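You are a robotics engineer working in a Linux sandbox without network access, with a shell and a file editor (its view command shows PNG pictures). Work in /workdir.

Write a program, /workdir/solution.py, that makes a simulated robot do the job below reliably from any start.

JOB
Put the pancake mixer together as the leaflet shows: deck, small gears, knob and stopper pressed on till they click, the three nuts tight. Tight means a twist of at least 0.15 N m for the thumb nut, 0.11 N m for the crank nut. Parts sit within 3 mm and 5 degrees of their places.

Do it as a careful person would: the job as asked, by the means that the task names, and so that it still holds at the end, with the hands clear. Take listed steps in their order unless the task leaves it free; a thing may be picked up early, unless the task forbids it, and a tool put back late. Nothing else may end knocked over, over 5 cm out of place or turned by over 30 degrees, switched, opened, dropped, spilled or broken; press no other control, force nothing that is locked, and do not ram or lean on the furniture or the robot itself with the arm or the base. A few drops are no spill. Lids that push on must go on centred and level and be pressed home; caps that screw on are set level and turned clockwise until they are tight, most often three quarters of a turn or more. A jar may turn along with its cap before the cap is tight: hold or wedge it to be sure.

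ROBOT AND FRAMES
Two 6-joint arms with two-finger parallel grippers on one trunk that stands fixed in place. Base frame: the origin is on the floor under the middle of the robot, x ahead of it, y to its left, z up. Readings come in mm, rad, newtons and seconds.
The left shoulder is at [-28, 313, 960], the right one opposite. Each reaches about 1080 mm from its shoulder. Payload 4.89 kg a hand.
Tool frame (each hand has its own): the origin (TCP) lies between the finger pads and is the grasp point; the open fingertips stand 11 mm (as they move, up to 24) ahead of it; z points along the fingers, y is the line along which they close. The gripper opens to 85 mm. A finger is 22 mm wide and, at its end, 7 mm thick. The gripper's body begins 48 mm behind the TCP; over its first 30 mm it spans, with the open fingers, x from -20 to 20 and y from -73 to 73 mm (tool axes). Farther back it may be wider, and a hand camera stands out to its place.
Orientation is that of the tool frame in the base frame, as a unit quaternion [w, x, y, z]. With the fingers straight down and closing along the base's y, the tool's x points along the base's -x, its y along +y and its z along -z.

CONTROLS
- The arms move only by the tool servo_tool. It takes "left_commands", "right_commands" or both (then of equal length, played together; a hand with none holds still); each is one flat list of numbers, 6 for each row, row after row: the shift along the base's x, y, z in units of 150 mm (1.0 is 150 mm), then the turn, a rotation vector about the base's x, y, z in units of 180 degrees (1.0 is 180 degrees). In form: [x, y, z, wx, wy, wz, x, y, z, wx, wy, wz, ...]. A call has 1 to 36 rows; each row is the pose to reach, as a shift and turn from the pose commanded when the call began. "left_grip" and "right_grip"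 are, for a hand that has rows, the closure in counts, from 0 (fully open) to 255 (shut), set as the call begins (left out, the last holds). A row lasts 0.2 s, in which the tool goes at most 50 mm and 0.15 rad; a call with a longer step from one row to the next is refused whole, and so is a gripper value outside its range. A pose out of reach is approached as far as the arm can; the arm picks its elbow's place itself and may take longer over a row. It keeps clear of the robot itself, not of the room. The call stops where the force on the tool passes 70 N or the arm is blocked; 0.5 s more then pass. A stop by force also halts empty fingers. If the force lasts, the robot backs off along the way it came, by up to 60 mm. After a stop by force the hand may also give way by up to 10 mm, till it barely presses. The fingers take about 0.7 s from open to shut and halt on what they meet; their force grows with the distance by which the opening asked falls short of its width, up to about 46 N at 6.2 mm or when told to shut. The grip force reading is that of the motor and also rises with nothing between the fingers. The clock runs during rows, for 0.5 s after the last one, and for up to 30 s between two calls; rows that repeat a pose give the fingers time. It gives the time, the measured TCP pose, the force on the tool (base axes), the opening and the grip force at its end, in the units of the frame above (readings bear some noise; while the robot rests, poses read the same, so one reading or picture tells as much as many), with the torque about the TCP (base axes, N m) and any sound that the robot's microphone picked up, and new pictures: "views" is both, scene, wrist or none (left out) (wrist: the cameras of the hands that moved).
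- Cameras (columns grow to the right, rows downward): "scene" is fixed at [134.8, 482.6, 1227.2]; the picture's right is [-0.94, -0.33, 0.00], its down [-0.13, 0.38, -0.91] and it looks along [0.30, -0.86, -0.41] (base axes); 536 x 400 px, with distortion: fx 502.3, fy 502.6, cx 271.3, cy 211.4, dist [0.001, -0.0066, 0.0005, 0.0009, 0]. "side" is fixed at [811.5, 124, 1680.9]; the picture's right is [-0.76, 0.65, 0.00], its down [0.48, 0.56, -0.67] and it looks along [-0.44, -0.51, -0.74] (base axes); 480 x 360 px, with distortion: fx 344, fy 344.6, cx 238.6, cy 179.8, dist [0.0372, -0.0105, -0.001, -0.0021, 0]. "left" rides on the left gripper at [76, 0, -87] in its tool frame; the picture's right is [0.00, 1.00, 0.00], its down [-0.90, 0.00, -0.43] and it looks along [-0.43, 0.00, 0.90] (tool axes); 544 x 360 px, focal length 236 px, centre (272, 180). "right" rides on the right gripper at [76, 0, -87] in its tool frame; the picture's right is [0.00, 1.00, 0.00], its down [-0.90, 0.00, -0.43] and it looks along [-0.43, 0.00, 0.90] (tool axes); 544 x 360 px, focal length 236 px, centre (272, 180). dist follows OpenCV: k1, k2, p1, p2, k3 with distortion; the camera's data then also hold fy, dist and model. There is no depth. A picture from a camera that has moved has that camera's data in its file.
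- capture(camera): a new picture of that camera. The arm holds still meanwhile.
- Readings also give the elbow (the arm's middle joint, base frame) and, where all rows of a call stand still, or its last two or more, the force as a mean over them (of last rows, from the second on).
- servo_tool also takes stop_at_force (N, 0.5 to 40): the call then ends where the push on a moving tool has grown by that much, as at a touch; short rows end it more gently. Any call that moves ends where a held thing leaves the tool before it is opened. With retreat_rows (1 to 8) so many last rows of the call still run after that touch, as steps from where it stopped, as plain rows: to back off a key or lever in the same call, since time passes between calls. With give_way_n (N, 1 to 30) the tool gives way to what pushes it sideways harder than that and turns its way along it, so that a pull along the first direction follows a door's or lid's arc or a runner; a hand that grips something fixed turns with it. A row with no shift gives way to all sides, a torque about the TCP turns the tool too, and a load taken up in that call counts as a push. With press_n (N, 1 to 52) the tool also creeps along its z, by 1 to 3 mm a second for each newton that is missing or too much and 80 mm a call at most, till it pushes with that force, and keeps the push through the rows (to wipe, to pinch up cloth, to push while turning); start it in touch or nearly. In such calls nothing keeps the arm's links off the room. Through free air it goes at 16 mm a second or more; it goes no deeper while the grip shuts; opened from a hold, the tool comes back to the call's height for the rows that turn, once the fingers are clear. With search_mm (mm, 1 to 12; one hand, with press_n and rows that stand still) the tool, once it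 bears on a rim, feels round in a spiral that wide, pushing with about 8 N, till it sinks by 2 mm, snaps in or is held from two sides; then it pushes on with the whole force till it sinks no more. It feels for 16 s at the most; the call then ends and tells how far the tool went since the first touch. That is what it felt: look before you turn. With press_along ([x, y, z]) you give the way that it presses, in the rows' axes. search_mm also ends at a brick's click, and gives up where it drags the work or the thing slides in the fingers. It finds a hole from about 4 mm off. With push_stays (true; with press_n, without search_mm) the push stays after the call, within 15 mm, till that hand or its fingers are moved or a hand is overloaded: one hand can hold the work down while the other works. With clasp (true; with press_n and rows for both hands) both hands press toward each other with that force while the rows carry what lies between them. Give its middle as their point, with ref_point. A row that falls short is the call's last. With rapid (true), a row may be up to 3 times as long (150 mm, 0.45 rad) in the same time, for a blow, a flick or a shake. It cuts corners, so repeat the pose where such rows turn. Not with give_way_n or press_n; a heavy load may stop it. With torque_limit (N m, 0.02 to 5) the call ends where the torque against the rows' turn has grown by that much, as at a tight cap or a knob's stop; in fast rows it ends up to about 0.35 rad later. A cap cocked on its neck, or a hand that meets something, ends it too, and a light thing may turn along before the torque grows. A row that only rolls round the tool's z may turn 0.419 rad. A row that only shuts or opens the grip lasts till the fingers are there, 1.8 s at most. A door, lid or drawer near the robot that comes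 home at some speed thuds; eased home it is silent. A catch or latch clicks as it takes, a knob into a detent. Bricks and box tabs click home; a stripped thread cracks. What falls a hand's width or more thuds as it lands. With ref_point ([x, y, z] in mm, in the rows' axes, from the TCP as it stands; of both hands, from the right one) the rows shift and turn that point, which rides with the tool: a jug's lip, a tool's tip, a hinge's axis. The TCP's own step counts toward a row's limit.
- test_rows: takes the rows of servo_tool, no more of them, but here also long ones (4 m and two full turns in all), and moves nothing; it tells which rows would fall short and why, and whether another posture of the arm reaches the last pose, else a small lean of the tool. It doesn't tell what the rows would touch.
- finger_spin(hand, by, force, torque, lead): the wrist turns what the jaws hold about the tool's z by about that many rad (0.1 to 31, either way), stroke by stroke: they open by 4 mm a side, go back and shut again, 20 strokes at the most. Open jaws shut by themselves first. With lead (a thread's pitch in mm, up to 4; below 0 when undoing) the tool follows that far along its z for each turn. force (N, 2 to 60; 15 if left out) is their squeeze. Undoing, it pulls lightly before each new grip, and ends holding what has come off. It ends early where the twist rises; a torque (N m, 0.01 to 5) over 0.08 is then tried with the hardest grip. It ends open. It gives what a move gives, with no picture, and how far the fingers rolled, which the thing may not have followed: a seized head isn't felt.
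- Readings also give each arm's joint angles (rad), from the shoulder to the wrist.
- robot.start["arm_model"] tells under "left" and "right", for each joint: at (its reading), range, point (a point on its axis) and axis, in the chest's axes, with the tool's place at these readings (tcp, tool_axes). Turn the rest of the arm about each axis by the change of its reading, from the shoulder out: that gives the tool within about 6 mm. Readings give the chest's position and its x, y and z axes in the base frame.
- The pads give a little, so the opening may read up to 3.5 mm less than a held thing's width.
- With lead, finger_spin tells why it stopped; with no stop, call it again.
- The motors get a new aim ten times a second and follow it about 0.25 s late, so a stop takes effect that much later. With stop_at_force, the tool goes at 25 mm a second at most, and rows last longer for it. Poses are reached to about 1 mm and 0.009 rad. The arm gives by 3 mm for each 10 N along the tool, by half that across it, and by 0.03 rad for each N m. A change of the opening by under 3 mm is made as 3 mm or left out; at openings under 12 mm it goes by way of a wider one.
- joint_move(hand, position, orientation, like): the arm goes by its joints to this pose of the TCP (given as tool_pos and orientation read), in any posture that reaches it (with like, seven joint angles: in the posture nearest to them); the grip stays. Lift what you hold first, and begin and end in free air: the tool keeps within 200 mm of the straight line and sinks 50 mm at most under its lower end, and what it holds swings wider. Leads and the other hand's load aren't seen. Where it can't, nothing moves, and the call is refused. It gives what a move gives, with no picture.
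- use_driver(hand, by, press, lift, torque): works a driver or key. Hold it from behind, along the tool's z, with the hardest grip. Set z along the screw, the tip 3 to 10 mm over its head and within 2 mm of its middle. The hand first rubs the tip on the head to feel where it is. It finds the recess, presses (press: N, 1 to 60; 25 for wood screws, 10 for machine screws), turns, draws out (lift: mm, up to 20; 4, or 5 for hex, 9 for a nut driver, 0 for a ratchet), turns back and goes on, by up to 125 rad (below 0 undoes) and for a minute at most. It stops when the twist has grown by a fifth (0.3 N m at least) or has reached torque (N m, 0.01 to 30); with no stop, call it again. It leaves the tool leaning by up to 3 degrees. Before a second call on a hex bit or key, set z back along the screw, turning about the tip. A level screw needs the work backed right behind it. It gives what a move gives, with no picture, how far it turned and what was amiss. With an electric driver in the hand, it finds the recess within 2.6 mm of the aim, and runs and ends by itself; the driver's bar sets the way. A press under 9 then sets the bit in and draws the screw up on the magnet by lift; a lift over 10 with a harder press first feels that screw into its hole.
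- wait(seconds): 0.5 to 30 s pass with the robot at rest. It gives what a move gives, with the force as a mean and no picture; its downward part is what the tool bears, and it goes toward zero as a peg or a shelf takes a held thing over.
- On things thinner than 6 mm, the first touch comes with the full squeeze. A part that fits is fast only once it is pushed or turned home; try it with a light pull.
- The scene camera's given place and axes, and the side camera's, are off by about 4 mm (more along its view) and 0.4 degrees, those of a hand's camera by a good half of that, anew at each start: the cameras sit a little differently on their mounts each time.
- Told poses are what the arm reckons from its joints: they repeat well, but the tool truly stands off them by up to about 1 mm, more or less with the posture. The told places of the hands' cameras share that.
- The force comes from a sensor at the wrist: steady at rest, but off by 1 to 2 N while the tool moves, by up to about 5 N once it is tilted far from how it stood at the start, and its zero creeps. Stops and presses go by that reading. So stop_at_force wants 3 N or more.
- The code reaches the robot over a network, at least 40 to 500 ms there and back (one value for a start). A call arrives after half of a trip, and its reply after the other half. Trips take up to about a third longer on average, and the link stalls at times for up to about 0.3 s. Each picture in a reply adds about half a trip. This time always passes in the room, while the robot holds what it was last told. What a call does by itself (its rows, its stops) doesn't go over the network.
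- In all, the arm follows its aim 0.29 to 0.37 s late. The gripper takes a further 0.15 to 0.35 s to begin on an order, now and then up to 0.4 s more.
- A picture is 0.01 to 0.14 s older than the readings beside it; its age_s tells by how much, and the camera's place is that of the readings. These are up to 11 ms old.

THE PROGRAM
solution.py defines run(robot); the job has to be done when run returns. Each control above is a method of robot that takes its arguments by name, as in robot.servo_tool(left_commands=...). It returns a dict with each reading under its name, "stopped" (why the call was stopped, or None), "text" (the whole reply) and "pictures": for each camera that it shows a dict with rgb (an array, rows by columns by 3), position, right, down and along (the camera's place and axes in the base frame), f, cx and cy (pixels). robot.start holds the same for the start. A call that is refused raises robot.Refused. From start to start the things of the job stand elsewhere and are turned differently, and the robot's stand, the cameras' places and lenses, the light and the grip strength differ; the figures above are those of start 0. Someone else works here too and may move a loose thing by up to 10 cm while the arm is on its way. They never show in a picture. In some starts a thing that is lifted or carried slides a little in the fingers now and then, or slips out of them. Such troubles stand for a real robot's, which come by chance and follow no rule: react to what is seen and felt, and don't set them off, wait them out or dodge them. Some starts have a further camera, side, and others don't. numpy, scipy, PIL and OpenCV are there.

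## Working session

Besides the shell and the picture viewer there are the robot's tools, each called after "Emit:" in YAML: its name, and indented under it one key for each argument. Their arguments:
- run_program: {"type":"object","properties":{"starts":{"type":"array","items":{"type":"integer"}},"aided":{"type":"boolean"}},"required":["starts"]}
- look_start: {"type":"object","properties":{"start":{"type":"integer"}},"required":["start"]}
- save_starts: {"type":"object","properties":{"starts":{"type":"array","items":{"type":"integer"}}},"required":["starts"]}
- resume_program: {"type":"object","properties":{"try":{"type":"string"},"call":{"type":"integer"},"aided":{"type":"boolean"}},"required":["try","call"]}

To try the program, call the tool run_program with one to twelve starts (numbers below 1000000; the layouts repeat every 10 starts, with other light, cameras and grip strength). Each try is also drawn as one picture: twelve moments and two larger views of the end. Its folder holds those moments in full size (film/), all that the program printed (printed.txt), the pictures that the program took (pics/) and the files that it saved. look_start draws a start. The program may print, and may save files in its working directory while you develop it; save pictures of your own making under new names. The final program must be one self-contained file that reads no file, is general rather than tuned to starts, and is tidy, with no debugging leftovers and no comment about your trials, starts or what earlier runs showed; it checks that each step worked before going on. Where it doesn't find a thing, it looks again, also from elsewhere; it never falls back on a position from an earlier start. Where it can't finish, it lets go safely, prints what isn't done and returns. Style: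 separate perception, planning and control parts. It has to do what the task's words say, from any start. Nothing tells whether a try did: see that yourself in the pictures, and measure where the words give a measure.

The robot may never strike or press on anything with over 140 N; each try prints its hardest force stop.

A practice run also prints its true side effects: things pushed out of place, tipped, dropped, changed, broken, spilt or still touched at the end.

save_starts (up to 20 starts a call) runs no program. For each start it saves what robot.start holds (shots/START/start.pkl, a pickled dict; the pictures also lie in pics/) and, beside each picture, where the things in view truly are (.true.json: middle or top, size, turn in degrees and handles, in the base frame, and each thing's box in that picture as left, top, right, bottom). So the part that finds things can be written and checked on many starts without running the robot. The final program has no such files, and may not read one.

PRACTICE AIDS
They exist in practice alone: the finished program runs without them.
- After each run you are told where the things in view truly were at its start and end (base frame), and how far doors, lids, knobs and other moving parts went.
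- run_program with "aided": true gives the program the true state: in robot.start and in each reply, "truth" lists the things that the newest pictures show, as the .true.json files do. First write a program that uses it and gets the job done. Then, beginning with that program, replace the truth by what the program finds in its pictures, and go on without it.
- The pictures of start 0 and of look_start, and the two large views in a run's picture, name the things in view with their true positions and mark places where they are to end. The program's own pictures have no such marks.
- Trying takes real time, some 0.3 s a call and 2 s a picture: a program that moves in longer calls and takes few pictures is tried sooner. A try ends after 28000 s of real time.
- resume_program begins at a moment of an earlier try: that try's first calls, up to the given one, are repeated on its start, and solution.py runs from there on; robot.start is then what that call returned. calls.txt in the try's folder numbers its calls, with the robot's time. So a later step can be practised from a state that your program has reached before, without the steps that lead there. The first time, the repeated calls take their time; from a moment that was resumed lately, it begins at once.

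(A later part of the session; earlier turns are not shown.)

Emit:
run_program:
  starts: [38,31,30,33,34,47]
  aided: true

```text
start 38: the program ran to its end; ended at 2392 s after 1053 calls; force stops 10, the hardest at 125 N; side effects: mixer knob on the floor; picture: runs/018_start38/film.png
truly, at the start (base frame, mm): mixer bowl middle [484.0, -484.0, 792.0], turned 97.0 degrees; wire beater middle [599.0, -692.0, 802.0], turned -97.0 degrees; wire beater middle [489.0, -844.0, 802.0], turned -86.0 degrees; large gear wheel middle [424.0, -290.0, 774.0], turned 160.0 degrees; gear cover middle [425.0, -733.0, 767.0], turned -97.0 degrees; crank arm middle [511.0, -913.0, 763.0], turned 167.0 degrees; gear deck middle [532.0, -111.0, 785.0], turned -159.0 degrees; small gear middle [496.0, -280.0, 755.0], turned 100.0 degrees; small gear middle [335.0, -142.0, 746.0], turned 38.0 degrees; thumb nut middle [512.0, -771.0, 757.0], turned 26.0 degrees; thumb nut middle [594.0, -895.0, 757.0], turned -169.0 degrees; crank nut middle [366.0, -891.0, 757.0], turned -163.0 degrees; crank knob middle [544.0, -822.0, 764.0], turned 25.0 degrees; filler stopper middle [593.0, -342.0, 756.0], turned -177.0 degrees; plastic board middle [483.0, -191.0, 744.0], turned -93.0 degrees; plastic board middle [498.0, -781.0, 762.0], turned -97.0 degrees
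truly, at the end (base frame, mm): mixer bowl middle [473.0, -504.0, 792.0], turned 94.0 degrees; wire beater middle [461.0, -464.0, 815.0], turned -94.0 degrees; wire beater middle [486.0, -544.0, 815.0], turned -68.0 degrees; large gear wheel middle [473.0, -504.0, 875.0], turned 126.0 degrees; gear cover middle [473.0, -503.0, 868.0], turned -73.0 degrees; crank arm middle [447.0, -501.0, 902.0], turned 174.0 degrees; gear deck middle [473.0, -504.0, 874.0], turned 107.0 degrees; small gear middle [461.0, -464.0, 864.0], turned 63.0 degrees; small gear middle [486.0, -544.0, 864.0], turned -27.0 degrees; thumb nut middle [453.0, -437.0, 883.0], turned 42.0 degrees; thumb nut middle [494.0, -571.0, 883.0], turned 179.0 degrees; crank nut middle [473.0, -504.0, 909.0], turned -56.0 degrees; crank knob middle [2.0, -119.0, 13.0], turned -10.0 degrees; filler stopper middle [531.0, -486.0, 855.0], turned -95.0 degrees; plastic board middle [498.0, -781.0, 762.0], turned -97.0 degrees
resume call 950)
[2078 #955]   assembly True 3 moved [-0.0, 0.0] 0.1 q 0.54  true +0.4 -0.9 -0.0 tilt 0 yaw 107
[2078 #955] on seat True crank arm [ 447.7 -510.5  906.7] tilt 7.3 yaw -164.7 | true -0.7 +9.5 -4.7 tilt 2 yaw 174 q 0.24 in deck [ 1.2  1.3 54.3] 88.4
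[2097 #961] inspect True knob [847.2 -11.6 756.8] tilt 64.3 yaw 10.4 | true -845.2 -107.4 -743.8 tilt 79 yaw -10 merits [  45.9 -100.    43.3  -26.3]
Trying again: there is no room to take hold of the knob.
[2097 #961] ADVANCE knob (resume call 962)
[2128 #967]   assembly True 3 moved [0.2, 0.1] -0.1 q 0.46  true +0.2 -1.1 -0.0 tilt 0 yaw 107
[2128 #967] on seat True crank arm [ 447.8 -510.8  906.8] tilt 7.7 yaw -163.8 | true -0.8 +9.8 -4.8 tilt 2 yaw 174 q 0.25 in deck [ 1.2  1.6 54.1] 89.3
[2147 #973] inspect True knob [849.9  -9.6 753.2] tilt 72.7 yaw 8.4 | true -847.9 -109.4 -740.2 tilt 79 yaw -10 merits [  40.4  -37.  -100.    39.6]
Trying again: there is no room to take hold of the knob.
[2147 #973] ADVANCE knob (resume call 974)
[2174 #979]   assembly True 3 moved [-0.2, -0.2] 0.1 q 0.53  true +0.4 -0.8 -0.0 tilt 0 yaw 107
[2174 #979] on seat True crank arm [ 447.9 -510.6  905. ] tilt 7.7 yaw -163.9 | true -0.9 +9.6 -3.0 tilt 2 yaw 174 q 0.22 in deck [ 1.5  1.3 52.3] 89.2
[2192 #985] inspect True knob [848.3 -15.4 753.6] tilt 115.5 yaw -112.9 | true -846.3 -103.6 -740.6 tilt 79 yaw -10 merits [  44.1 -100.    41.3   31.6]
Trying again: there is no room to take hold of the knob.
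[2192 #985] ADVANCE knob (resume call 986)
[2218 #991]   assembly True 3 moved [0.1, 0.1] -0.1 q 0.53  true +0.2 -0.9 -0.0 tilt 0 yaw 107
[2218 #991] on seat False crank arm [ 448.  -510.4  905. ] tilt 7.7 yaw -164.0 | true -1.0 +9.4 -3.0 tilt 2 yaw 174 q 0.21 in deck [ 1.5  1.3 52.3] 89.2
[2236 #997] inspect True knob [849.7  -7.4 753.8] tilt 94.4 yaw 29.8 | true -847.7 -111.6 -740.8 tilt 79 yaw -10 merits [  45.1 -100.   -15.6 -100. ]
Trying again: there is no room to take hold of the knob.
[2236 #997] ADVANCE knob (resume call 998)
[2263 #1003]   assembly True 3 moved [0.2, 0.1] -0.1 q 0.54  true +0.1 -1.0 -0.0 tilt 0 yaw 107
[2263 #1003] on seat False crank arm [ 448.2 -510.3  905. ] tilt 7.7 yaw -164.1 | true -1.2 +9.3 -3.0 tilt 2 yaw 174 q 0.21 in deck [ 1.5  1.3 52.3] 89.2
[2281 #1009] inspect False knob [849.7  -7.4 753.8] tilt 94.4 yaw 29.8 | true -847.7 -111.6 -740.8 tilt 79 yaw -10 merits [  37.6 -100.   -19.9  -14. ]
Trying again: no knob was found.
Giving up: the knob could not be fitted. Not done: knob

start 31: the program ran to its end; ended at 2566 s after 961 calls; force stops 10, the hardest at 156 N; side effects: none; picture: runs/018_start31/film.png
truly, at the start (base frame, mm): mixer bowl middle [467.0, -539.0, 792.0], turned 174.0 degrees; wire beater middle [336.0, -728.0, 802.0], turned -97.0 degrees; wire beater middle [529.0, -795.0, 802.0], turned -90.0 degrees; large gear wheel middle [322.0, -330.0, 774.0], turned -145.0 degrees; gear cover middle [356.0, -875.0, 767.0], turned -77.0 degrees; crank arm middle [508.0, -943.0, 763.0], turned -64.0 degrees; gear deck middle [510.0, -129.0, 785.0], turned 61.0 degrees; small gear middle [424.0, -298.0, 755.0], turned 149.0 degrees; small gear middle [356.0, -177.0, 755.0], turned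 -99.0 degrees; thumb nut middle [556.0, -704.0, 757.0], turned -6.0 degrees; crank nut middle [573.0, -859.0, 753.0], turned 160.0 degrees; crank knob middle [588.0, -906.0, 752.0], turned -84.0 degrees; filler stopper middle [497.0, -279.0, 760.0], turned -133.0 degrees; plastic board middle [446.0, -232.0, 744.0], turned -99.0 degrees; plastic board middle [439.0, -820.0, 762.0], turned -90.0 degrees
truly, at the end (base frame, mm): mixer bowl middle [465.0, -539.0, 792.0], turned 179.0 degrees; wire beater middle [483.0, -501.0, 815.0], turned -9.0 degrees; large gear wheel middle [466.0, -539.0, 875.0], turned -116.0 degrees; gear cover middle [465.0, -539.0, 868.0], turned -115.0 degrees; crank arm middle [445.0, -523.0, 902.0], turned 142.0 degrees; gear deck middle [465.0, -539.0, 874.0], turned 65.0 degrees; small gear middle [483.0, -501.0, 864.0], turned -174.0 degrees; small gear middle [447.0, -577.0, 864.0], turned -66.0 degrees; thumb nut middle [435.0, -602.0, 883.0], turned -94.0 degrees; thumb nut middle [495.0, -476.0, 883.0], turned 105.0 degrees; crank nut middle [465.0, -539.0, 909.0], turned 167.0 degrees; crank knob middle [420.0, -516.0, 922.0], turned -96.0 degrees; filler stopper middle [520.0, -565.0, 855.0], turned -158.0 degrees; leaflet middle [740.0, -531.0, 873.0], turned -89.0 degrees; plastic board middle [439.0, -820.0, 762.0], turned -90.0 degrees
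.2 tilt 2 yaw -101
[2171 #818]     put_down {'stop_at_force': 5.0} [ 528.4 -898.1  780.9] roll -0.04 F [0.7 2.4 1.5] tq -0.140 op 26.0 stopped in row 10 (right hand): the fo 
[2174 #820] ADVANCE knob (resume call 821)
[2193 #826]   assembly True 3 moved [-0.1, 0.1] -0.0 q 0.53  true +0.3 -0.6 +0.0 tilt 0 yaw 65
[2193 #826] on seat True crank arm [ 443.1 -525.3  904.3] tilt 6.1 yaw 153.0 | true +1.9 +1.3 -2.3 tilt 2 yaw 146 q 0.34 in deck [ 1.8  2.3 50.3] 88.4
[2213 #832] inspect True knob [ 535.6 -908.6  763.6] tilt 0.0 yaw 0.3 | true -0.6 -0.4 +0.4 tilt 0 yaw -100 merits [114.9]
[2213 #832] take knob band 0 pitch 0 off 0 depth 9.0 open 40.5 goal [ 416.5 -511.8  905.4] tilt 6
[2227 #837]     take {} [ 535.6 -908.7  782.2] roll 0.04 F [ 0.3  1.5 -0.1] tq -0.010 op 26.0  
[2248 #846]     lower_into {'stop_at_force': 5.0} [ 419.9 -514.9  948.2] roll 0.10 F [0.5 0.7 1.2] tq 0.010 op 26.0 stopped in row 7 (right hand): the for 
[2248 #846]       at [ 0.6 -0.4  9.5]
[2250 #847]     press {'press_n': 15} [ 419.7 -514.8  947.7] roll 0.10 F [-1.7  2.1 14.2] tq 0.020 op 26.0  
[2252 #848]     press {'press_n': 30} [ 420.  -515.8  943.7] roll 0.10 F [-1.2 -2.8 26.3] tq 0.010 op 26.0  
[2253 #849]   lowered [ 1.1 -1.1  5.8]
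[2275 #857]   assembly True 3 moved [-0.4, -0.6] -0.2 q 0.64  true -0.2 +0.0 +0.0 tilt 0 yaw 65
[2275 #857] on seat True crank arm [ 443.3 -526.2  907.7] tilt 10.3 yaw 150.0 | true +1.7 +3.2 -5.7 tilt 2 yaw 142 q 0.34 in deck [ 1.6  2.5 52.5] 85.4
[2275 #857] on seat True knob [ 418.8 -515.6  917.7] tilt 3.0 yaw 18.2 | true +1.2 -0.4 +4.3 tilt 46 yaw -96 q 0.27 in deck [ 0.9 52.6 65.4] -46.4
[2275 #857] CHECK knob False
[2275 #857] ADVANCE knob (resume call 858)
[2291 #863]   assembly True 3 moved [-0.3, -0.1] 0.3 q 0.54  true +0.1 +0.1 +0.0 tilt 0 yaw 65
[2291 #863] on seat True crank arm [ 443.2 -525.1  908.9] tilt 16.6 yaw 146.9 | true +1.8 +2.1 -6.9 tilt 2 yaw 142 q 0.29 in deck [ 2.7  4.4 51.9] 82.1
[2307 #869] inspect False knob [ 418.8 -515.6  917.7] tilt 3.0 yaw 18.2 | true +1.2 -0.4 +4.3 tilt 46 yaw -96 merits [-21.1 -28.1   7.4 -19.4]
Trying again: no knob was found.
[2419 #911] ADVANCE knob (resume call 912)
[2448 #917]   assembly True 3 moved [0.5, 0.2] -0.4 q 0.57  true -0.4 -0.1 +0.0 tilt 0 yaw 65
[2448 #917] on seat True crank arm [ 444.1 -525.   907. ] tilt 20.0 yaw 144.3 | true +0.9 +2.0 -5.0 tilt 2 yaw 142 q 0.34 in deck [ 2.7  4.3 49.6] 79.8
Trying again: no knob was found.
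Giving up: the knob could not be fitted. Not done: knob

start 30: the program ran to its end; ended at 620 s after 220 calls; force stops 0; side effects: none; picture: runs/018_start30/film.png
truly, at the start (base frame, mm): mixer bowl middle [429.0, -407.0, 792.0], turned -101.0 degrees; wire beater middle [624.0, -718.0, 756.0], turned -82.0 degrees; wire beater middle [344.0, -844.0, 802.0], turned -84.0 degrees; large gear wheel middle [544.0, -244.0, 774.0], turned 21.0 degrees; gear cover middle [346.0, -622.0, 767.0], turned -135.0 degrees; crank arm middle [507.0, -861.0, 762.0], turned -92.0 degrees; gear deck middle [528.0, -71.0, 785.0], turned 63.0 degrees; small gear middle [342.0, -14.0, 755.0], turned -117.0 degrees; small gear middle [355.0, -129.0, 755.0], turned 115.0 degrees; thumb nut middle [417.0, -756.0, 757.0], turned 124.0 degrees; thumb nut middle [401.0, -820.0, 757.0], turned -27.0 degrees; crank nut middle [462.0, -591.0, 757.0], turned 17.0 degrees; crank knob middle [481.0, -749.0, 764.0], turned 135.0 degrees; filler stopper middle [461.0, -257.0, 760.0], turned -154.0 degrees; plastic board middle [438.0, -147.0, 744.0], turned -94.0 degrees; plastic board middle [439.0, -720.0, 762.0], turned -90.0 degrees
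truly, at the end (base frame, mm): mixer bowl middle [429.0, -407.0, 792.0], turned -101.0 degrees; wire beater middle [499.0, -95.0, 765.0], turned 117.0 degrees; wire beater middle [344.0, -844.0, 802.0], turned -84.0 degrees; large gear wheel middle [544.0, -244.0, 774.0], turned 21.0 degrees; gear cover middle [346.0, -622.0, 767.0], turned -135.0 degrees; crank arm middle [507.0, -861.0, 762.0], turned -92.0 degrees; gear deck middle [429.0, -407.0, 874.0], turned 63.0 degrees; small gear middle [342.0, -14.0, 755.0], turned -117.0 degrees; small gear middle [355.0, -129.0, 755.0], turned 115.0 degrees; thumb nut middle [417.0, -756.0, 757.0], turned 124.0 degrees; thumb nut middle [401.0, -820.0, 757.0], turned -27.0 degrees; crank nut middle [462.0, -591.0, 757.0], turned 17.0 degrees; crank knob middle [481.0, -749.0, 764.0], turned 135.0 degrees; filler stopper middle [483.0, -434.0, 855.0], turned -166.0 degrees; plastic board middle [438.0, -147.0, 744.0], turned -94.0 degrees
5] tilt 0
[ 469 #173] NOT THERE beater [498.8 -96.6 764.3] tilt 86.4 yaw -55.6 | true +0.2 +1.6 +0.7 tilt 86 yaw 117
Trying again: the beater is no longer where it was seen.
[ 469 #173] ADVANCE beater (resume call 174)
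[ 485 #179] inspect True beater [498.6 -95.8 764.3] tilt 86.4 yaw -54.7 | true +0.4 +0.8 +0.7 tilt 86 yaw 117 merits [65.3]
[ 485 #179] take beater band 0 pitch 45 off -7 depth 4.5 open 24 goal [ 448.7 -370.7  762.5] tilt 0
[ 498 #182] NOT THERE beater [498.6 -95.8 764.3] tilt 86.4 yaw -54.7 | true +0.4 +0.8 +0.7 tilt 86 yaw 117
Trying again: the beater is no longer where it was seen.
[ 498 #182] ADVANCE beater (resume call 183)
[ 514 #188] inspect True beater [498.5 -95.9 764.3] tilt 86.4 yaw -54.7 | true +0.5 +0.9 +0.7 tilt 86 yaw 117 merits [68.2]
[ 514 #188] take beater band 0 pitch 45 off -7 depth 4.5 open 24 goal [ 448.7 -370.7  762.5] tilt 0
[ 528 #191] NOT THERE beater [498.5 -95.9 764.3] tilt 86.4 yaw -54.7 | true +0.5 +0.9 +0.7 tilt 86 yaw 117
Trying again: the beater is no longer where it was seen.
[ 528 #191] ADVANCE beater (resume call 192)
[ 544 #197] inspect True beater [498.5 -96.  764.3] tilt 86.4 yaw -54.8 | true +0.5 +1.0 +0.7 tilt 86 yaw 117 merits [63.6]
[ 544 #197] take beater band 0 pitch 45 off -7 depth 4.5 open 24 goal [ 448.7 -370.7  762.5] tilt 0
[ 557 #200] NOT THERE beater [498.5 -96.  764.3] tilt 86.4 yaw -54.8 | true +0.5 +1.0 +0.7 tilt 86 yaw 117
Trying again: the beater is no longer where it was seen.
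[ 557 #200] ADVANCE beater (resume call 201)
[ 574 #206] inspect True beater [498.4 -95.9 764.3] tilt 86.4 yaw -54.7 | true +0.6 +0.9 +0.7 tilt 86 yaw 117 merits [67.2]
[ 574 #206] take beater band 0 pitch 45 off -7 depth 4.5 open 24 goal [ 448.7 -370.7  762.5] tilt 0
[ 587 #209] NOT THERE beater [498.4 -95.9 764.3] tilt 86.4 yaw -54.7 | true +0.6 +0.9 +0.7 tilt 86 yaw 117
Trying again: the beater is no longer where it was seen.
[ 587 #209] ADVANCE beater (resume call 210)
[ 603 #215] inspect True beater [498.5 -95.8 764.3] tilt 86.4 yaw -54.7 | true +0.5 +0.8 +0.7 tilt 86 yaw 117 merits [63.7]
[ 603 #215] take beater band 0 pitch 45 off -7 depth 4.5 open 24 goal [ 448.7 -370.7  762.5] tilt 0
[ 618 #218] NOT THERE beater [498.5 -95.8 764.3] tilt 86.4 yaw -54.7 | true +0.5 +0.8 +0.7 tilt 86 yaw 117
Trying again: the beater is no longer where it was seen.
Giving up: the beater could not be fitted. Not done: beater, beater, small gear, small gear, large gear, cover, thumb nut, thumb nut, crank arm, crank nut, knob

start 33: the program ran to its end; ended at 2193 s after 939 calls; force stops 0; side effects: none; picture: runs/018_start33/film.png
truly, at the start (base frame, mm): mixer bowl middle [577.0, -442.0, 792.0], turned -2.0 degrees; wire beater middle [579.0, -620.0, 802.0], turned -90.0 degrees; wire beater middle [677.0, -820.0, 756.0], turned 102.0 degrees; large gear wheel middle [394.0, -295.0, 765.0], turned -24.0 degrees; gear cover middle [363.0, -632.0, 764.0], turned -90.0 degrees; crank arm middle [490.0, -862.0, 762.0], turned 77.0 degrees; gear deck middle [522.0, -3.0, 784.0], turned -15.0 degrees; small gear middle [370.0, -8.0, 755.0], turned 81.0 degrees; small gear middle [377.0, -191.0, 755.0], turned 78.0 degrees; thumb nut middle [436.0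, -636.0, 757.0], turned -9.0 degrees; thumb nut middle [445.0, -728.0, 757.0], turned -123.0 degrees; crank nut middle [503.0, -697.0, 757.0], turned 65.0 degrees; crank knob middle [635.0, -721.0, 753.0], turned -104.0 degrees; filler stopper middle [446.0, -136.0, 760.0], turned 25.0 degrees; plastic board middle [471.0, -143.0, 744.0], turned -96.0 degrees; tea chest middle [891.0, -70.0, 769.0], turned -81.0 degrees
truly, at the end (base frame, mm): mixer bowl middle [577.0, -442.0, 792.0], turned -4.0 degrees; wire beater middle [591.0, -482.0, 815.0], turned -101.0 degrees; wire beater middle [563.0, -403.0, 815.0], turned 62.0 degrees; large gear wheel middle [577.0, -442.0, 875.0], turned -51.0 degrees; gear cover middle [577.0, -442.0, 868.0], turned -71.0 degrees; crank arm middle [603.0, -444.0, 902.0], turned -2.0 degrees; gear deck middle [577.0, -442.0, 874.0], turned -70.0 degrees; small gear middle [563.0, -403.0, 864.0], turned -10.0 degrees; small gear middle [591.0, -482.0, 864.0], turned 20.0 degrees; thumb nut middle [601.0, -508.0, 883.0], turned -8.0 degrees; thumb nut middle [553.0, -376.0, 883.0], turned -69.0 degrees; crank nut middle [577.0, -442.0, 909.0], turned 153.0 degrees; crank knob middle [636.0, -425.0, 863.0], turned -66.0 degrees; filler stopper middle [520.0, -463.0, 855.0], turned -15.0 degrees; plastic board middle [489.0, -720.0, 762.0], turned -90.0 degrees
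.  14. ] tq -0.010 op 26.9  
[1614 #722]     press {'press_n': 30} [ 632.2 -417.1  929.5] roll -0.08 F [-2.3  5.5 29.7] tq -0.080 op 26.9  
[1615 #723]   lowered [ 1.4 -1.   3.3]
[1637 #731]   assembly True 3 moved [0.3, -0.1] -0.0 q 0.52  true +0.0 +0.3 -0.0 tilt 0 yaw -70
[1637 #731] on seat True crank arm [ 602.5 -435.8  900. ] tilt 21.6 yaw 13.0 | true +0.5 -8.2 +2.0 tilt 2 yaw -2 q 0.26 in deck [ 4.7  0.7 49.2] 83.4
[1637 #731] on seat False knob [ 631.5 -423.7  912.6] tilt 19.7 yaw 43.0 | true +4.5 -1.3 -49.6 tilt 79 yaw -66 q 0.11 in deck [ 5.7 56.1 61.1] 113.3
[1637 #731] CHECK knob False
[1637 #731] ADVANCE knob (resume call 732)
[1651 #737]   assembly True 3 moved [-0.3, 0.5] 0.1 q 0.59  true +0.3 -0.2 -0.0 tilt 0 yaw -70
[1651 #737] on seat True crank arm [ 602.1 -435.7  905.2] tilt 19.2 yaw 14.2 | true +0.9 -8.3 -3.2 tilt 2 yaw -2 q 0.26 in deck [ 5.   0.9 53.5] 84.5
[1669 #743] inspect False knob [ 631.5 -423.7  912.6] tilt 19.7 yaw 43.0 | true +4.5 -1.3 -49.6 tilt 79 yaw -66 merits [-100]
[1819 #803] inspect False knob [826.5 -92.8 763.6] tilt 0.0 yaw 0.3 | true -190.5 -332.2 +99.4 tilt 79 yaw -66 merits [45.5 24.2 14.2 34. ]
[1863 #815] inspect False knob [821.2 -68.1 754.9] tilt 0.0 yaw 0.0 | true -185.2 -356.9 +108.1 tilt 79 yaw -66 merits [36.2 12.6 16.4 17.4]
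Trying again: no knob was found.
[1863 #815] ADVANCE knob (resume call 816)
[1886 #821]   assembly True 3 moved [0.2, -0.2] -0.1 q 0.52  true +0.1 +0.0 -0.0 tilt 0 yaw -70
[1886 #821] on seat True crank arm [ 603.1 -436.3  908.2] tilt 14.3 yaw 13.2 | true -0.1 -7.7 -6.2 tilt 2 yaw -2 q 0.24 in deck [ 3.7  3.1 54.1] 83.5
[1998 #869] inspect False knob [816.5 -15.5 761.7] tilt 132.9 yaw 179.3 | true -180.5 -409.5 +101.3 tilt 79 yaw -66 merits [17.2 -9.4 34.7 28.3]
[2039 #882] inspect True knob [868.    4.7 751.5] tilt 86.5 yaw 8.8 | true -232.0 -429.7 +111.5 tilt 79 yaw -66 merits [  25.3 -100.    30.5   10.5]
Trying again: there is no room to take hold of the knob.
[2039 #882] ADVANCE knob (resume call 883)
[2066 #888]   assembly True 3 moved [-0.0, -0.1] 0.1 q 0.50  true +0.2 +0.1 -0.0 tilt 0 yaw -70
[2066 #888] on seat True crank arm [ 603.8 -436.8  908.3] tilt 15.0 yaw 14.2 | true -0.8 -7.2 -6.3 tilt 2 yaw -2 q 0.25 in deck [ 4.4  5.1 52.2] 84.4
[2083 #894] inspect False knob [868.    4.7 751.5] tilt 86.5 yaw 8.8 | true -232.0 -429.7 +111.5 tilt 79 yaw -66 merits [-100.     3.    16.5    0. ]
Trying again: no knob was found.
Giving up: the knob could not be fitted. Not done: knob

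start 34: the program ran to its end; ended at 2767 s after 1224 calls; force stops 0; side effects: none; picture: runs/018_start34/film.png
truly, at the start (base frame, mm): mixer bowl middle [532.0, -438.0, 792.0], turned -102.0 degrees; wire beater middle [680.0, -705.0, 793.0], turned -67.0 degrees; wire beater middle [417.0, -835.0, 802.0], turned 58.0 degrees; large gear wheel middle [517.0, -278.0, 774.0], turned 159.0 degrees; gear cover middle [436.0, -701.0, 767.0], turned -173.0 degrees; crank arm middle [639.0, -767.0, 763.0], turned 167.0 degrees; gear deck middle [667.0, -78.0, 783.0], turned -102.0 degrees; small gear middle [424.0, -7.0, 751.0], turned 59.0 degrees; small gear middle [522.0, -175.0, 755.0], turned -121.0 degrees; thumb nut middle [560.0, -681.0, 757.0], turned 139.0 degrees; thumb nut middle [561.0, -576.0, 751.0], turned -3.0 degrees; crank nut middle [487.0, -863.0, 753.0], turned 77.0 degrees; crank knob middle [688.0, -861.0, 752.0], turned 93.0 degrees; filler stopper middle [630.0, -229.0, 760.0], turned -7.0 degrees; plastic board middle [539.0, -149.0, 744.0], turned -98.0 degrees; plastic board middle [539.0, -720.0, 762.0], turned -90.0 degrees
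truly, at the end (base frame, mm): mixer bowl middle [530.0, -429.0, 792.0], turned 40.0 degrees; wire beater middle [570.0, -415.0, 815.0], turned 135.0 degrees; wire beater middle [490.0, -443.0, 815.0], turned -70.0 degrees; large gear wheel middle [531.0, -429.0, 875.0], turned 11.0 degrees; gear cover middle [530.0, -429.0, 868.0], turned 19.0 degrees; crank arm middle [505.0, -425.0, 902.0], turned 171.0 degrees; gear deck middle [530.0, -429.0, 874.0], turned 19.0 degrees; small gear middle [490.0, -443.0, 864.0], turned -99.0 degrees; small gear middle [570.0, -415.0, 864.0], turned -82.0 degrees; thumb nut middle [464.0, -451.0, 883.0], turned -21.0 degrees; thumb nut middle [596.0, -406.0, 883.0], turned 128.0 degrees; crank nut middle [530.0, -429.0, 909.0], turned -86.0 degrees; crank knob middle [512.0, -378.0, 866.0], turned 33.0 degrees; filler stopper middle [549.0, -486.0, 855.0], turned 113.0 degrees; tea chest middle [947.0, -46.0, 769.0], turned -104.0 degrees; leaflet middle [851.0, -466.0, 873.0], turned -80.0 degrees
3] take knob band 0 pitch 45 off 0 depth 14.0 open 40.5 goal [647.7 -56.5 751.7] tilt 0
[2414 #1125] NOT THERE knob [876.1 -71.9 754.8] tilt 0.0 yaw -0.0 | true -364.1 -306.1 +111.2 tilt 0 yaw 33
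Trying again: the knob is no longer where it was seen.
[2414 #1125] ADVANCE knob (resume call 1126)
[2430 #1131]   assembly True 3 moved [-0.1, -0.1] -0.0 q 0.58  true +0.1 -0.0 -0.1 tilt 0 yaw 19
[2430 #1131] on seat True crank arm [ 520.8 -403.8  892.7] tilt 17.8 yaw 109.0 | true -15.8 -21.2 +9.3 tilt 2 yaw 171 q 0.27 in deck [ 0.1 -1.5 49.5] 90.3
[2474 #1144] inspect True knob [865.8 -99.1 752.4] tilt 110.1 yaw -19.7 | true -353.8 -278.9 +113.6 tilt 0 yaw 33 merits [  42.3  -46.9   42.2 -100. ]
Trying again: there is no room to take hold of the knob.
[2474 #1144] ADVANCE knob (resume call 1145)
[2498 #1150]   assembly True 3 moved [-0.1, 0.2] -0.0 q 0.62  true +0.1 -0.2 -0.1 tilt 0 yaw 19
[2498 #1150] on seat True crank arm [ 520.8 -403.5  893. ] tilt 16.7 yaw 109.5 | true -15.8 -21.5 +9.0 tilt 2 yaw 171 q 0.26 in deck [ 0.7 -1.3 49.2] 90.8
[2565 #1169] inspect True knob [862.7 -96.7 756.3] tilt 74.8 yaw -6.1 | true -350.7 -281.3 +109.7 tilt 0 yaw 33 merits [43.6 44.1 20.1 -0.8]
Trying again: there is no room to take hold of the knob.
[2565 #1169] ADVANCE knob (resume call 1170)
[2594 #1175]   assembly True 3 moved [0.0, -0.0] 0.0 q 0.57  true +0.1 -0.2 -0.1 tilt 0 yaw 19
[2594 #1175] on seat True crank arm [ 521.1 -403.2  891.1] tilt 18.3 yaw 110.0 | true -16.1 -21.8 +10.9 tilt 2 yaw 171 q 0.27 in deck [-0.1 -1.2 48.1] 91.2
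[2658 #1195] inspect True knob [862.6 -96.4 763.5] tilt 0.0 yaw -0.0 | true -350.6 -281.6 +102.5 tilt 0 yaw 33 merits [51.3 25.1 38.  47.2]
[2658 #1195] take knob band 0 pitch 30 off -4 depth 7.0 open 40.5 goal [645.4 -74.1 751.7] tilt 0
[2679 #1197] NOT THERE knob [862.6 -96.4 763.5] tilt 0.0 yaw -0.0 | true -350.6 -281.6 +102.5 tilt 0 yaw 33
Trying again: the knob is no longer where it was seen.
[2679 #1197] ADVANCE knob (resume call 1198)
[2694 #1203]   assembly True 3 moved [0.1, -0.1] -0.0 q 0.61  true -0.0 -0.1 -0.1 tilt 0 yaw 19
[2694 #1203] on seat True crank arm [ 521.8 -403.3  891.6] tilt 18.5 yaw 110.2 | true -16.8 -21.7 +10.4 tilt 2 yaw 171 q 0.28 in deck [-0.1 -1.4 48.5] 91.4
[2757 #1222] inspect True knob [866.6 -95.2 751.8] tilt 110.3 yaw -21.3 | true -354.6 -282.8 +114.2 tilt 0 yaw 33 merits [42.7 42.6 43.7 17.3]
Trying again: there is no room to take hold of the knob.
Giving up: the knob could not be fitted. Not done: knob

start 47: the program ran to its end; ended at 2441 s after 1096 calls; force stops 0; side effects: none; picture: runs/018_start47/film.png
truly, at the start (base frame, mm): mixer bowl middle [412.0, -462.0, 792.0], turned 132.0 degrees; wire beater middle [482.0, -644.0, 802.0], turned 128.0 degrees; wire beater middle [565.0, -703.0, 802.0], turned 91.0 degrees; large gear wheel middle [315.0, -261.0, 774.0], turned -102.0 degrees; gear cover middle [375.0, -731.0, 767.0], turned -86.0 degrees; crank arm middle [477.0, -815.0, 763.0], turned -86.0 degrees; gear deck middle [499.0, -80.0, 785.0], turned 31.0 degrees; small gear middle [309.0, -192.0, 751.0], turned 0.0 degrees; small gear middle [421.0, -274.0, 755.0], turned 72.0 degrees; thumb nut middle [555.0, -799.0, 757.0], turned -133.0 degrees; thumb nut middle [436.0,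 -892.0, 757.0], turned -51.0 degrees; crank nut middle [338.0, -912.0, 754.0], turned -8.0 degrees; crank knob middle [462.0, -715.0, 764.0], turned 102.0 degrees; filler stopper middle [526.0, -270.0, 760.0], turned 162.0 degrees; plastic board middle [444.0, -166.0, 744.0], turned -93.0 degrees
truly, at the end (base frame, mm): mixer bowl middle [427.0, -475.0, 792.0], turned 118.0 degrees; wire beater middle [431.0, -518.0, 815.0], turned 120.0 degrees; wire beater middle [422.0, -433.0, 815.0], turned -161.0 degrees; large gear wheel middle [427.0, -476.0, 875.0], turned -164.0 degrees; gear cover middle [427.0, -475.0, 868.0], turned -85.0 degrees; crank arm middle [452.0, -482.0, 902.0], turned -14.0 degrees; gear deck middle [427.0, -475.0, 874.0], turned -84.0 degrees; small gear middle [422.0, -433.0, 864.0], turned -67.0 degrees; small gear middle [431.0, -518.0, 864.0], turned -38.0 degrees; thumb nut middle [434.0, -545.0, 883.0], turned -102.0 degrees; thumb nut middle [420.0, -406.0, 883.0], turned 0.0 degrees; crank nut middle [427.0, -475.0, 909.0], turned 115.0 degrees; crank knob middle [489.0, -461.0, 863.0], turned 149.0 degrees; filler stopper middle [367.0, -482.0, 855.0], turned 108.0 degrees; plastic board middle [456.0, -766.0, 762.0], turned -86.0 degrees; leaflet middle [732.0, -493.0, 873.0], turned -81.0 degrees
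roll 0.07 F [1.3 0.9 2. ] tq 0.000 op 26.4 stopped in row 3 (right hand): the for 
[1960 #907]       at [ 3.7  1.3 17.3]
[1961 #908]     press {'press_n': 7} [ 489.7 -470.3  943.7] roll 0.07 F [0.3 1.  1.1] tq 0.010 op 26.4  
[1968 #912]     lower_into {'stop_at_force': 5.0} [ 487.8 -470.1  937.4] roll 0.07 F [0.8 0.2 2.7] tq 0.000 op 26.4 stopped in row 9 (right hand): the for 
[1968 #912]       at [2.  1.5 8.3]
[1969 #913]     press {'press_n': 15} [ 488.3 -469.9  936.3] roll 0.08 F [-0.2  3.6 14.1] tq -0.020 op 26.4  
[1971 #914]     press {'press_n': 30} [ 488.3 -469.8  935.8] roll 0.08 F [-0.5  2.3 30.9] tq -0.030 op 26.4  
[1972 #915]   lowered [2.3 1.3 7.4]
[1993 #923]   assembly True 3 moved [0.1, 0.1] 0.1 q 0.46  true -0.2 +0.2 -0.0 tilt 0 yaw -84
[1993 #923] on seat True crank arm [ 453.2 -474.8  903.9] tilt 8.9 yaw -0.2 | true -1.2 -7.2 -1.9 tilt 2 yaw -14 q 0.26 in deck [ 1.8  0.5 52.6] 84.3
[1993 #923] on seat False knob [ 485.  -472.5  917.9] tilt 4.8 yaw 18.6 | true +4.0 +11.5 -54.9 tilt 79 yaw 149 q 0.13 in deck [ 3.6 56.7 65.6] 103.1
[1993 #923] CHECK knob False
[1993 #923] ADVANCE knob (resume call 924)
[2007 #929]   assembly True 3 moved [-0.3, 0.1] -0.1 q 0.49  true +0.1 +0.1 -0.0 tilt 0 yaw -84
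[2007 #929] on seat True crank arm [ 453.5 -475.4  904.6] tilt 11.2 yaw 0.8 | true -1.5 -6.6 -2.6 tilt 2 yaw -14 q 0.22 in deck [ 3.4  0.4 54.5] 85.5
[2034 #939] inspect False knob [ 485.  -472.5  917.9] tilt 4.8 yaw 18.6 | true +4.0 +11.5 -54.9 tilt 79 yaw 149 merits [20.]
[2076 #953] inspect False knob [ 488.6 -463.1  861.4] tilt 69.1 yaw -11.0 | true +0.4 +2.1 +1.6 tilt 79 yaw 149 merits [15.5]
[2134 #971] inspect False knob [ 488.6 -463.3  861.3] tilt 68.6 yaw -10.5 | true +0.4 +2.3 +1.7 tilt 79 yaw 149 merits [21.1]
Trying again: no knob was found.
[2190 #998] ADVANCE knob (resume call 999)
[2217 #1004]   assembly True 3 moved [0.1, -0.1] 0.1 q 0.49  true -0.0 +0.2 -0.0 tilt 0 yaw -84
[2217 #1004] on seat True crank arm [ 453.8 -475.7  899.2] tilt 15.9 yaw 0.6 | true -1.8 -6.3 +2.8 tilt 2 yaw -14 q 0.27 in deck [ 4.7  1.5 47.5] 85.1
Trying again: no knob was found.
[2313 #1046] ADVANCE knob (resume call 1047)
[2337 #1052]   assembly True 3 moved [-0.1, -0.1] 0.0 q 0.50  true +0.0 +0.4 -0.0 tilt 0 yaw -84
[2337 #1052] on seat True crank arm [ 454.  -475.7  899.2] tilt 15.8 yaw 0.8 | true -2.0 -6.3 +2.8 tilt 2 yaw -14 q 0.26 in deck [ 4.7  1.6 47.8] 85.3
Trying again: no knob was found.
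Giving up: the knob could not be fitted. Not done: knob
```

```bash
cd /workdir; ls; cat tmp/p.sh; ls -d */ ; wc -l src/*.py; ls tries 2>/dev/null | tail -20
```

```text
build.sh
data
dev
dump.py
geo.py
pics
runs
shots
solution.py
src
start0
tmp
#!/bin/sh
# p.sh run from to : compact view of a trace
sed -n "$2,$3p" runs/$1/printed.txt | sed -e "s/stopped in row \([0-9]*\) (right hand): /STOP\1 /; s/'stop_at_force'/sf/; s/'press_n'/pn/; s/'torque_limit'/tl/; s/  */ /g; s/\[ /[/g" | cut -c1-${4:-170}
data/
dev/
pics/
runs/
shots/
src/
start0/
tmp/
   100 src/00_head.py
   164 src/10_shapes.py
    44 src/12_gripper.py
    95 src/15_parts.py
    32 src/17_steps.py
   167 src/20_fit.py
    41 src/22_camera.py
   104 src/24_colour.py
    97 src/26_room.py
   235 src/28_recognise.py
    88 src/40_kin.py
   148 src/42_scene.py
   184 src/44_grasp.py
   114 src/60_arm.py
   249 src/62_eyes.py
   200 src/64_hand.py
   177 src/70_job.py
  2239 total
```

```bash
cd /workdir; ls runs | tail -12; for s in 38 31; do echo == $s; wc -l runs/018_start$s/printed.txt; grep -n -i "70 N\|blocked\|force on the tool" runs/018_start$s/printed.txt | cut -c1-260; done
```

```text
014_start38
015_start32
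016_start31
016_start37
016_start38
017_start38
018_start30
018_start31
018_start33
018_start34
018_start38
018_start47
== 38
414 runs/018_start38/printed.txt
== 31
323 runs/018_start31/printed.txt
```

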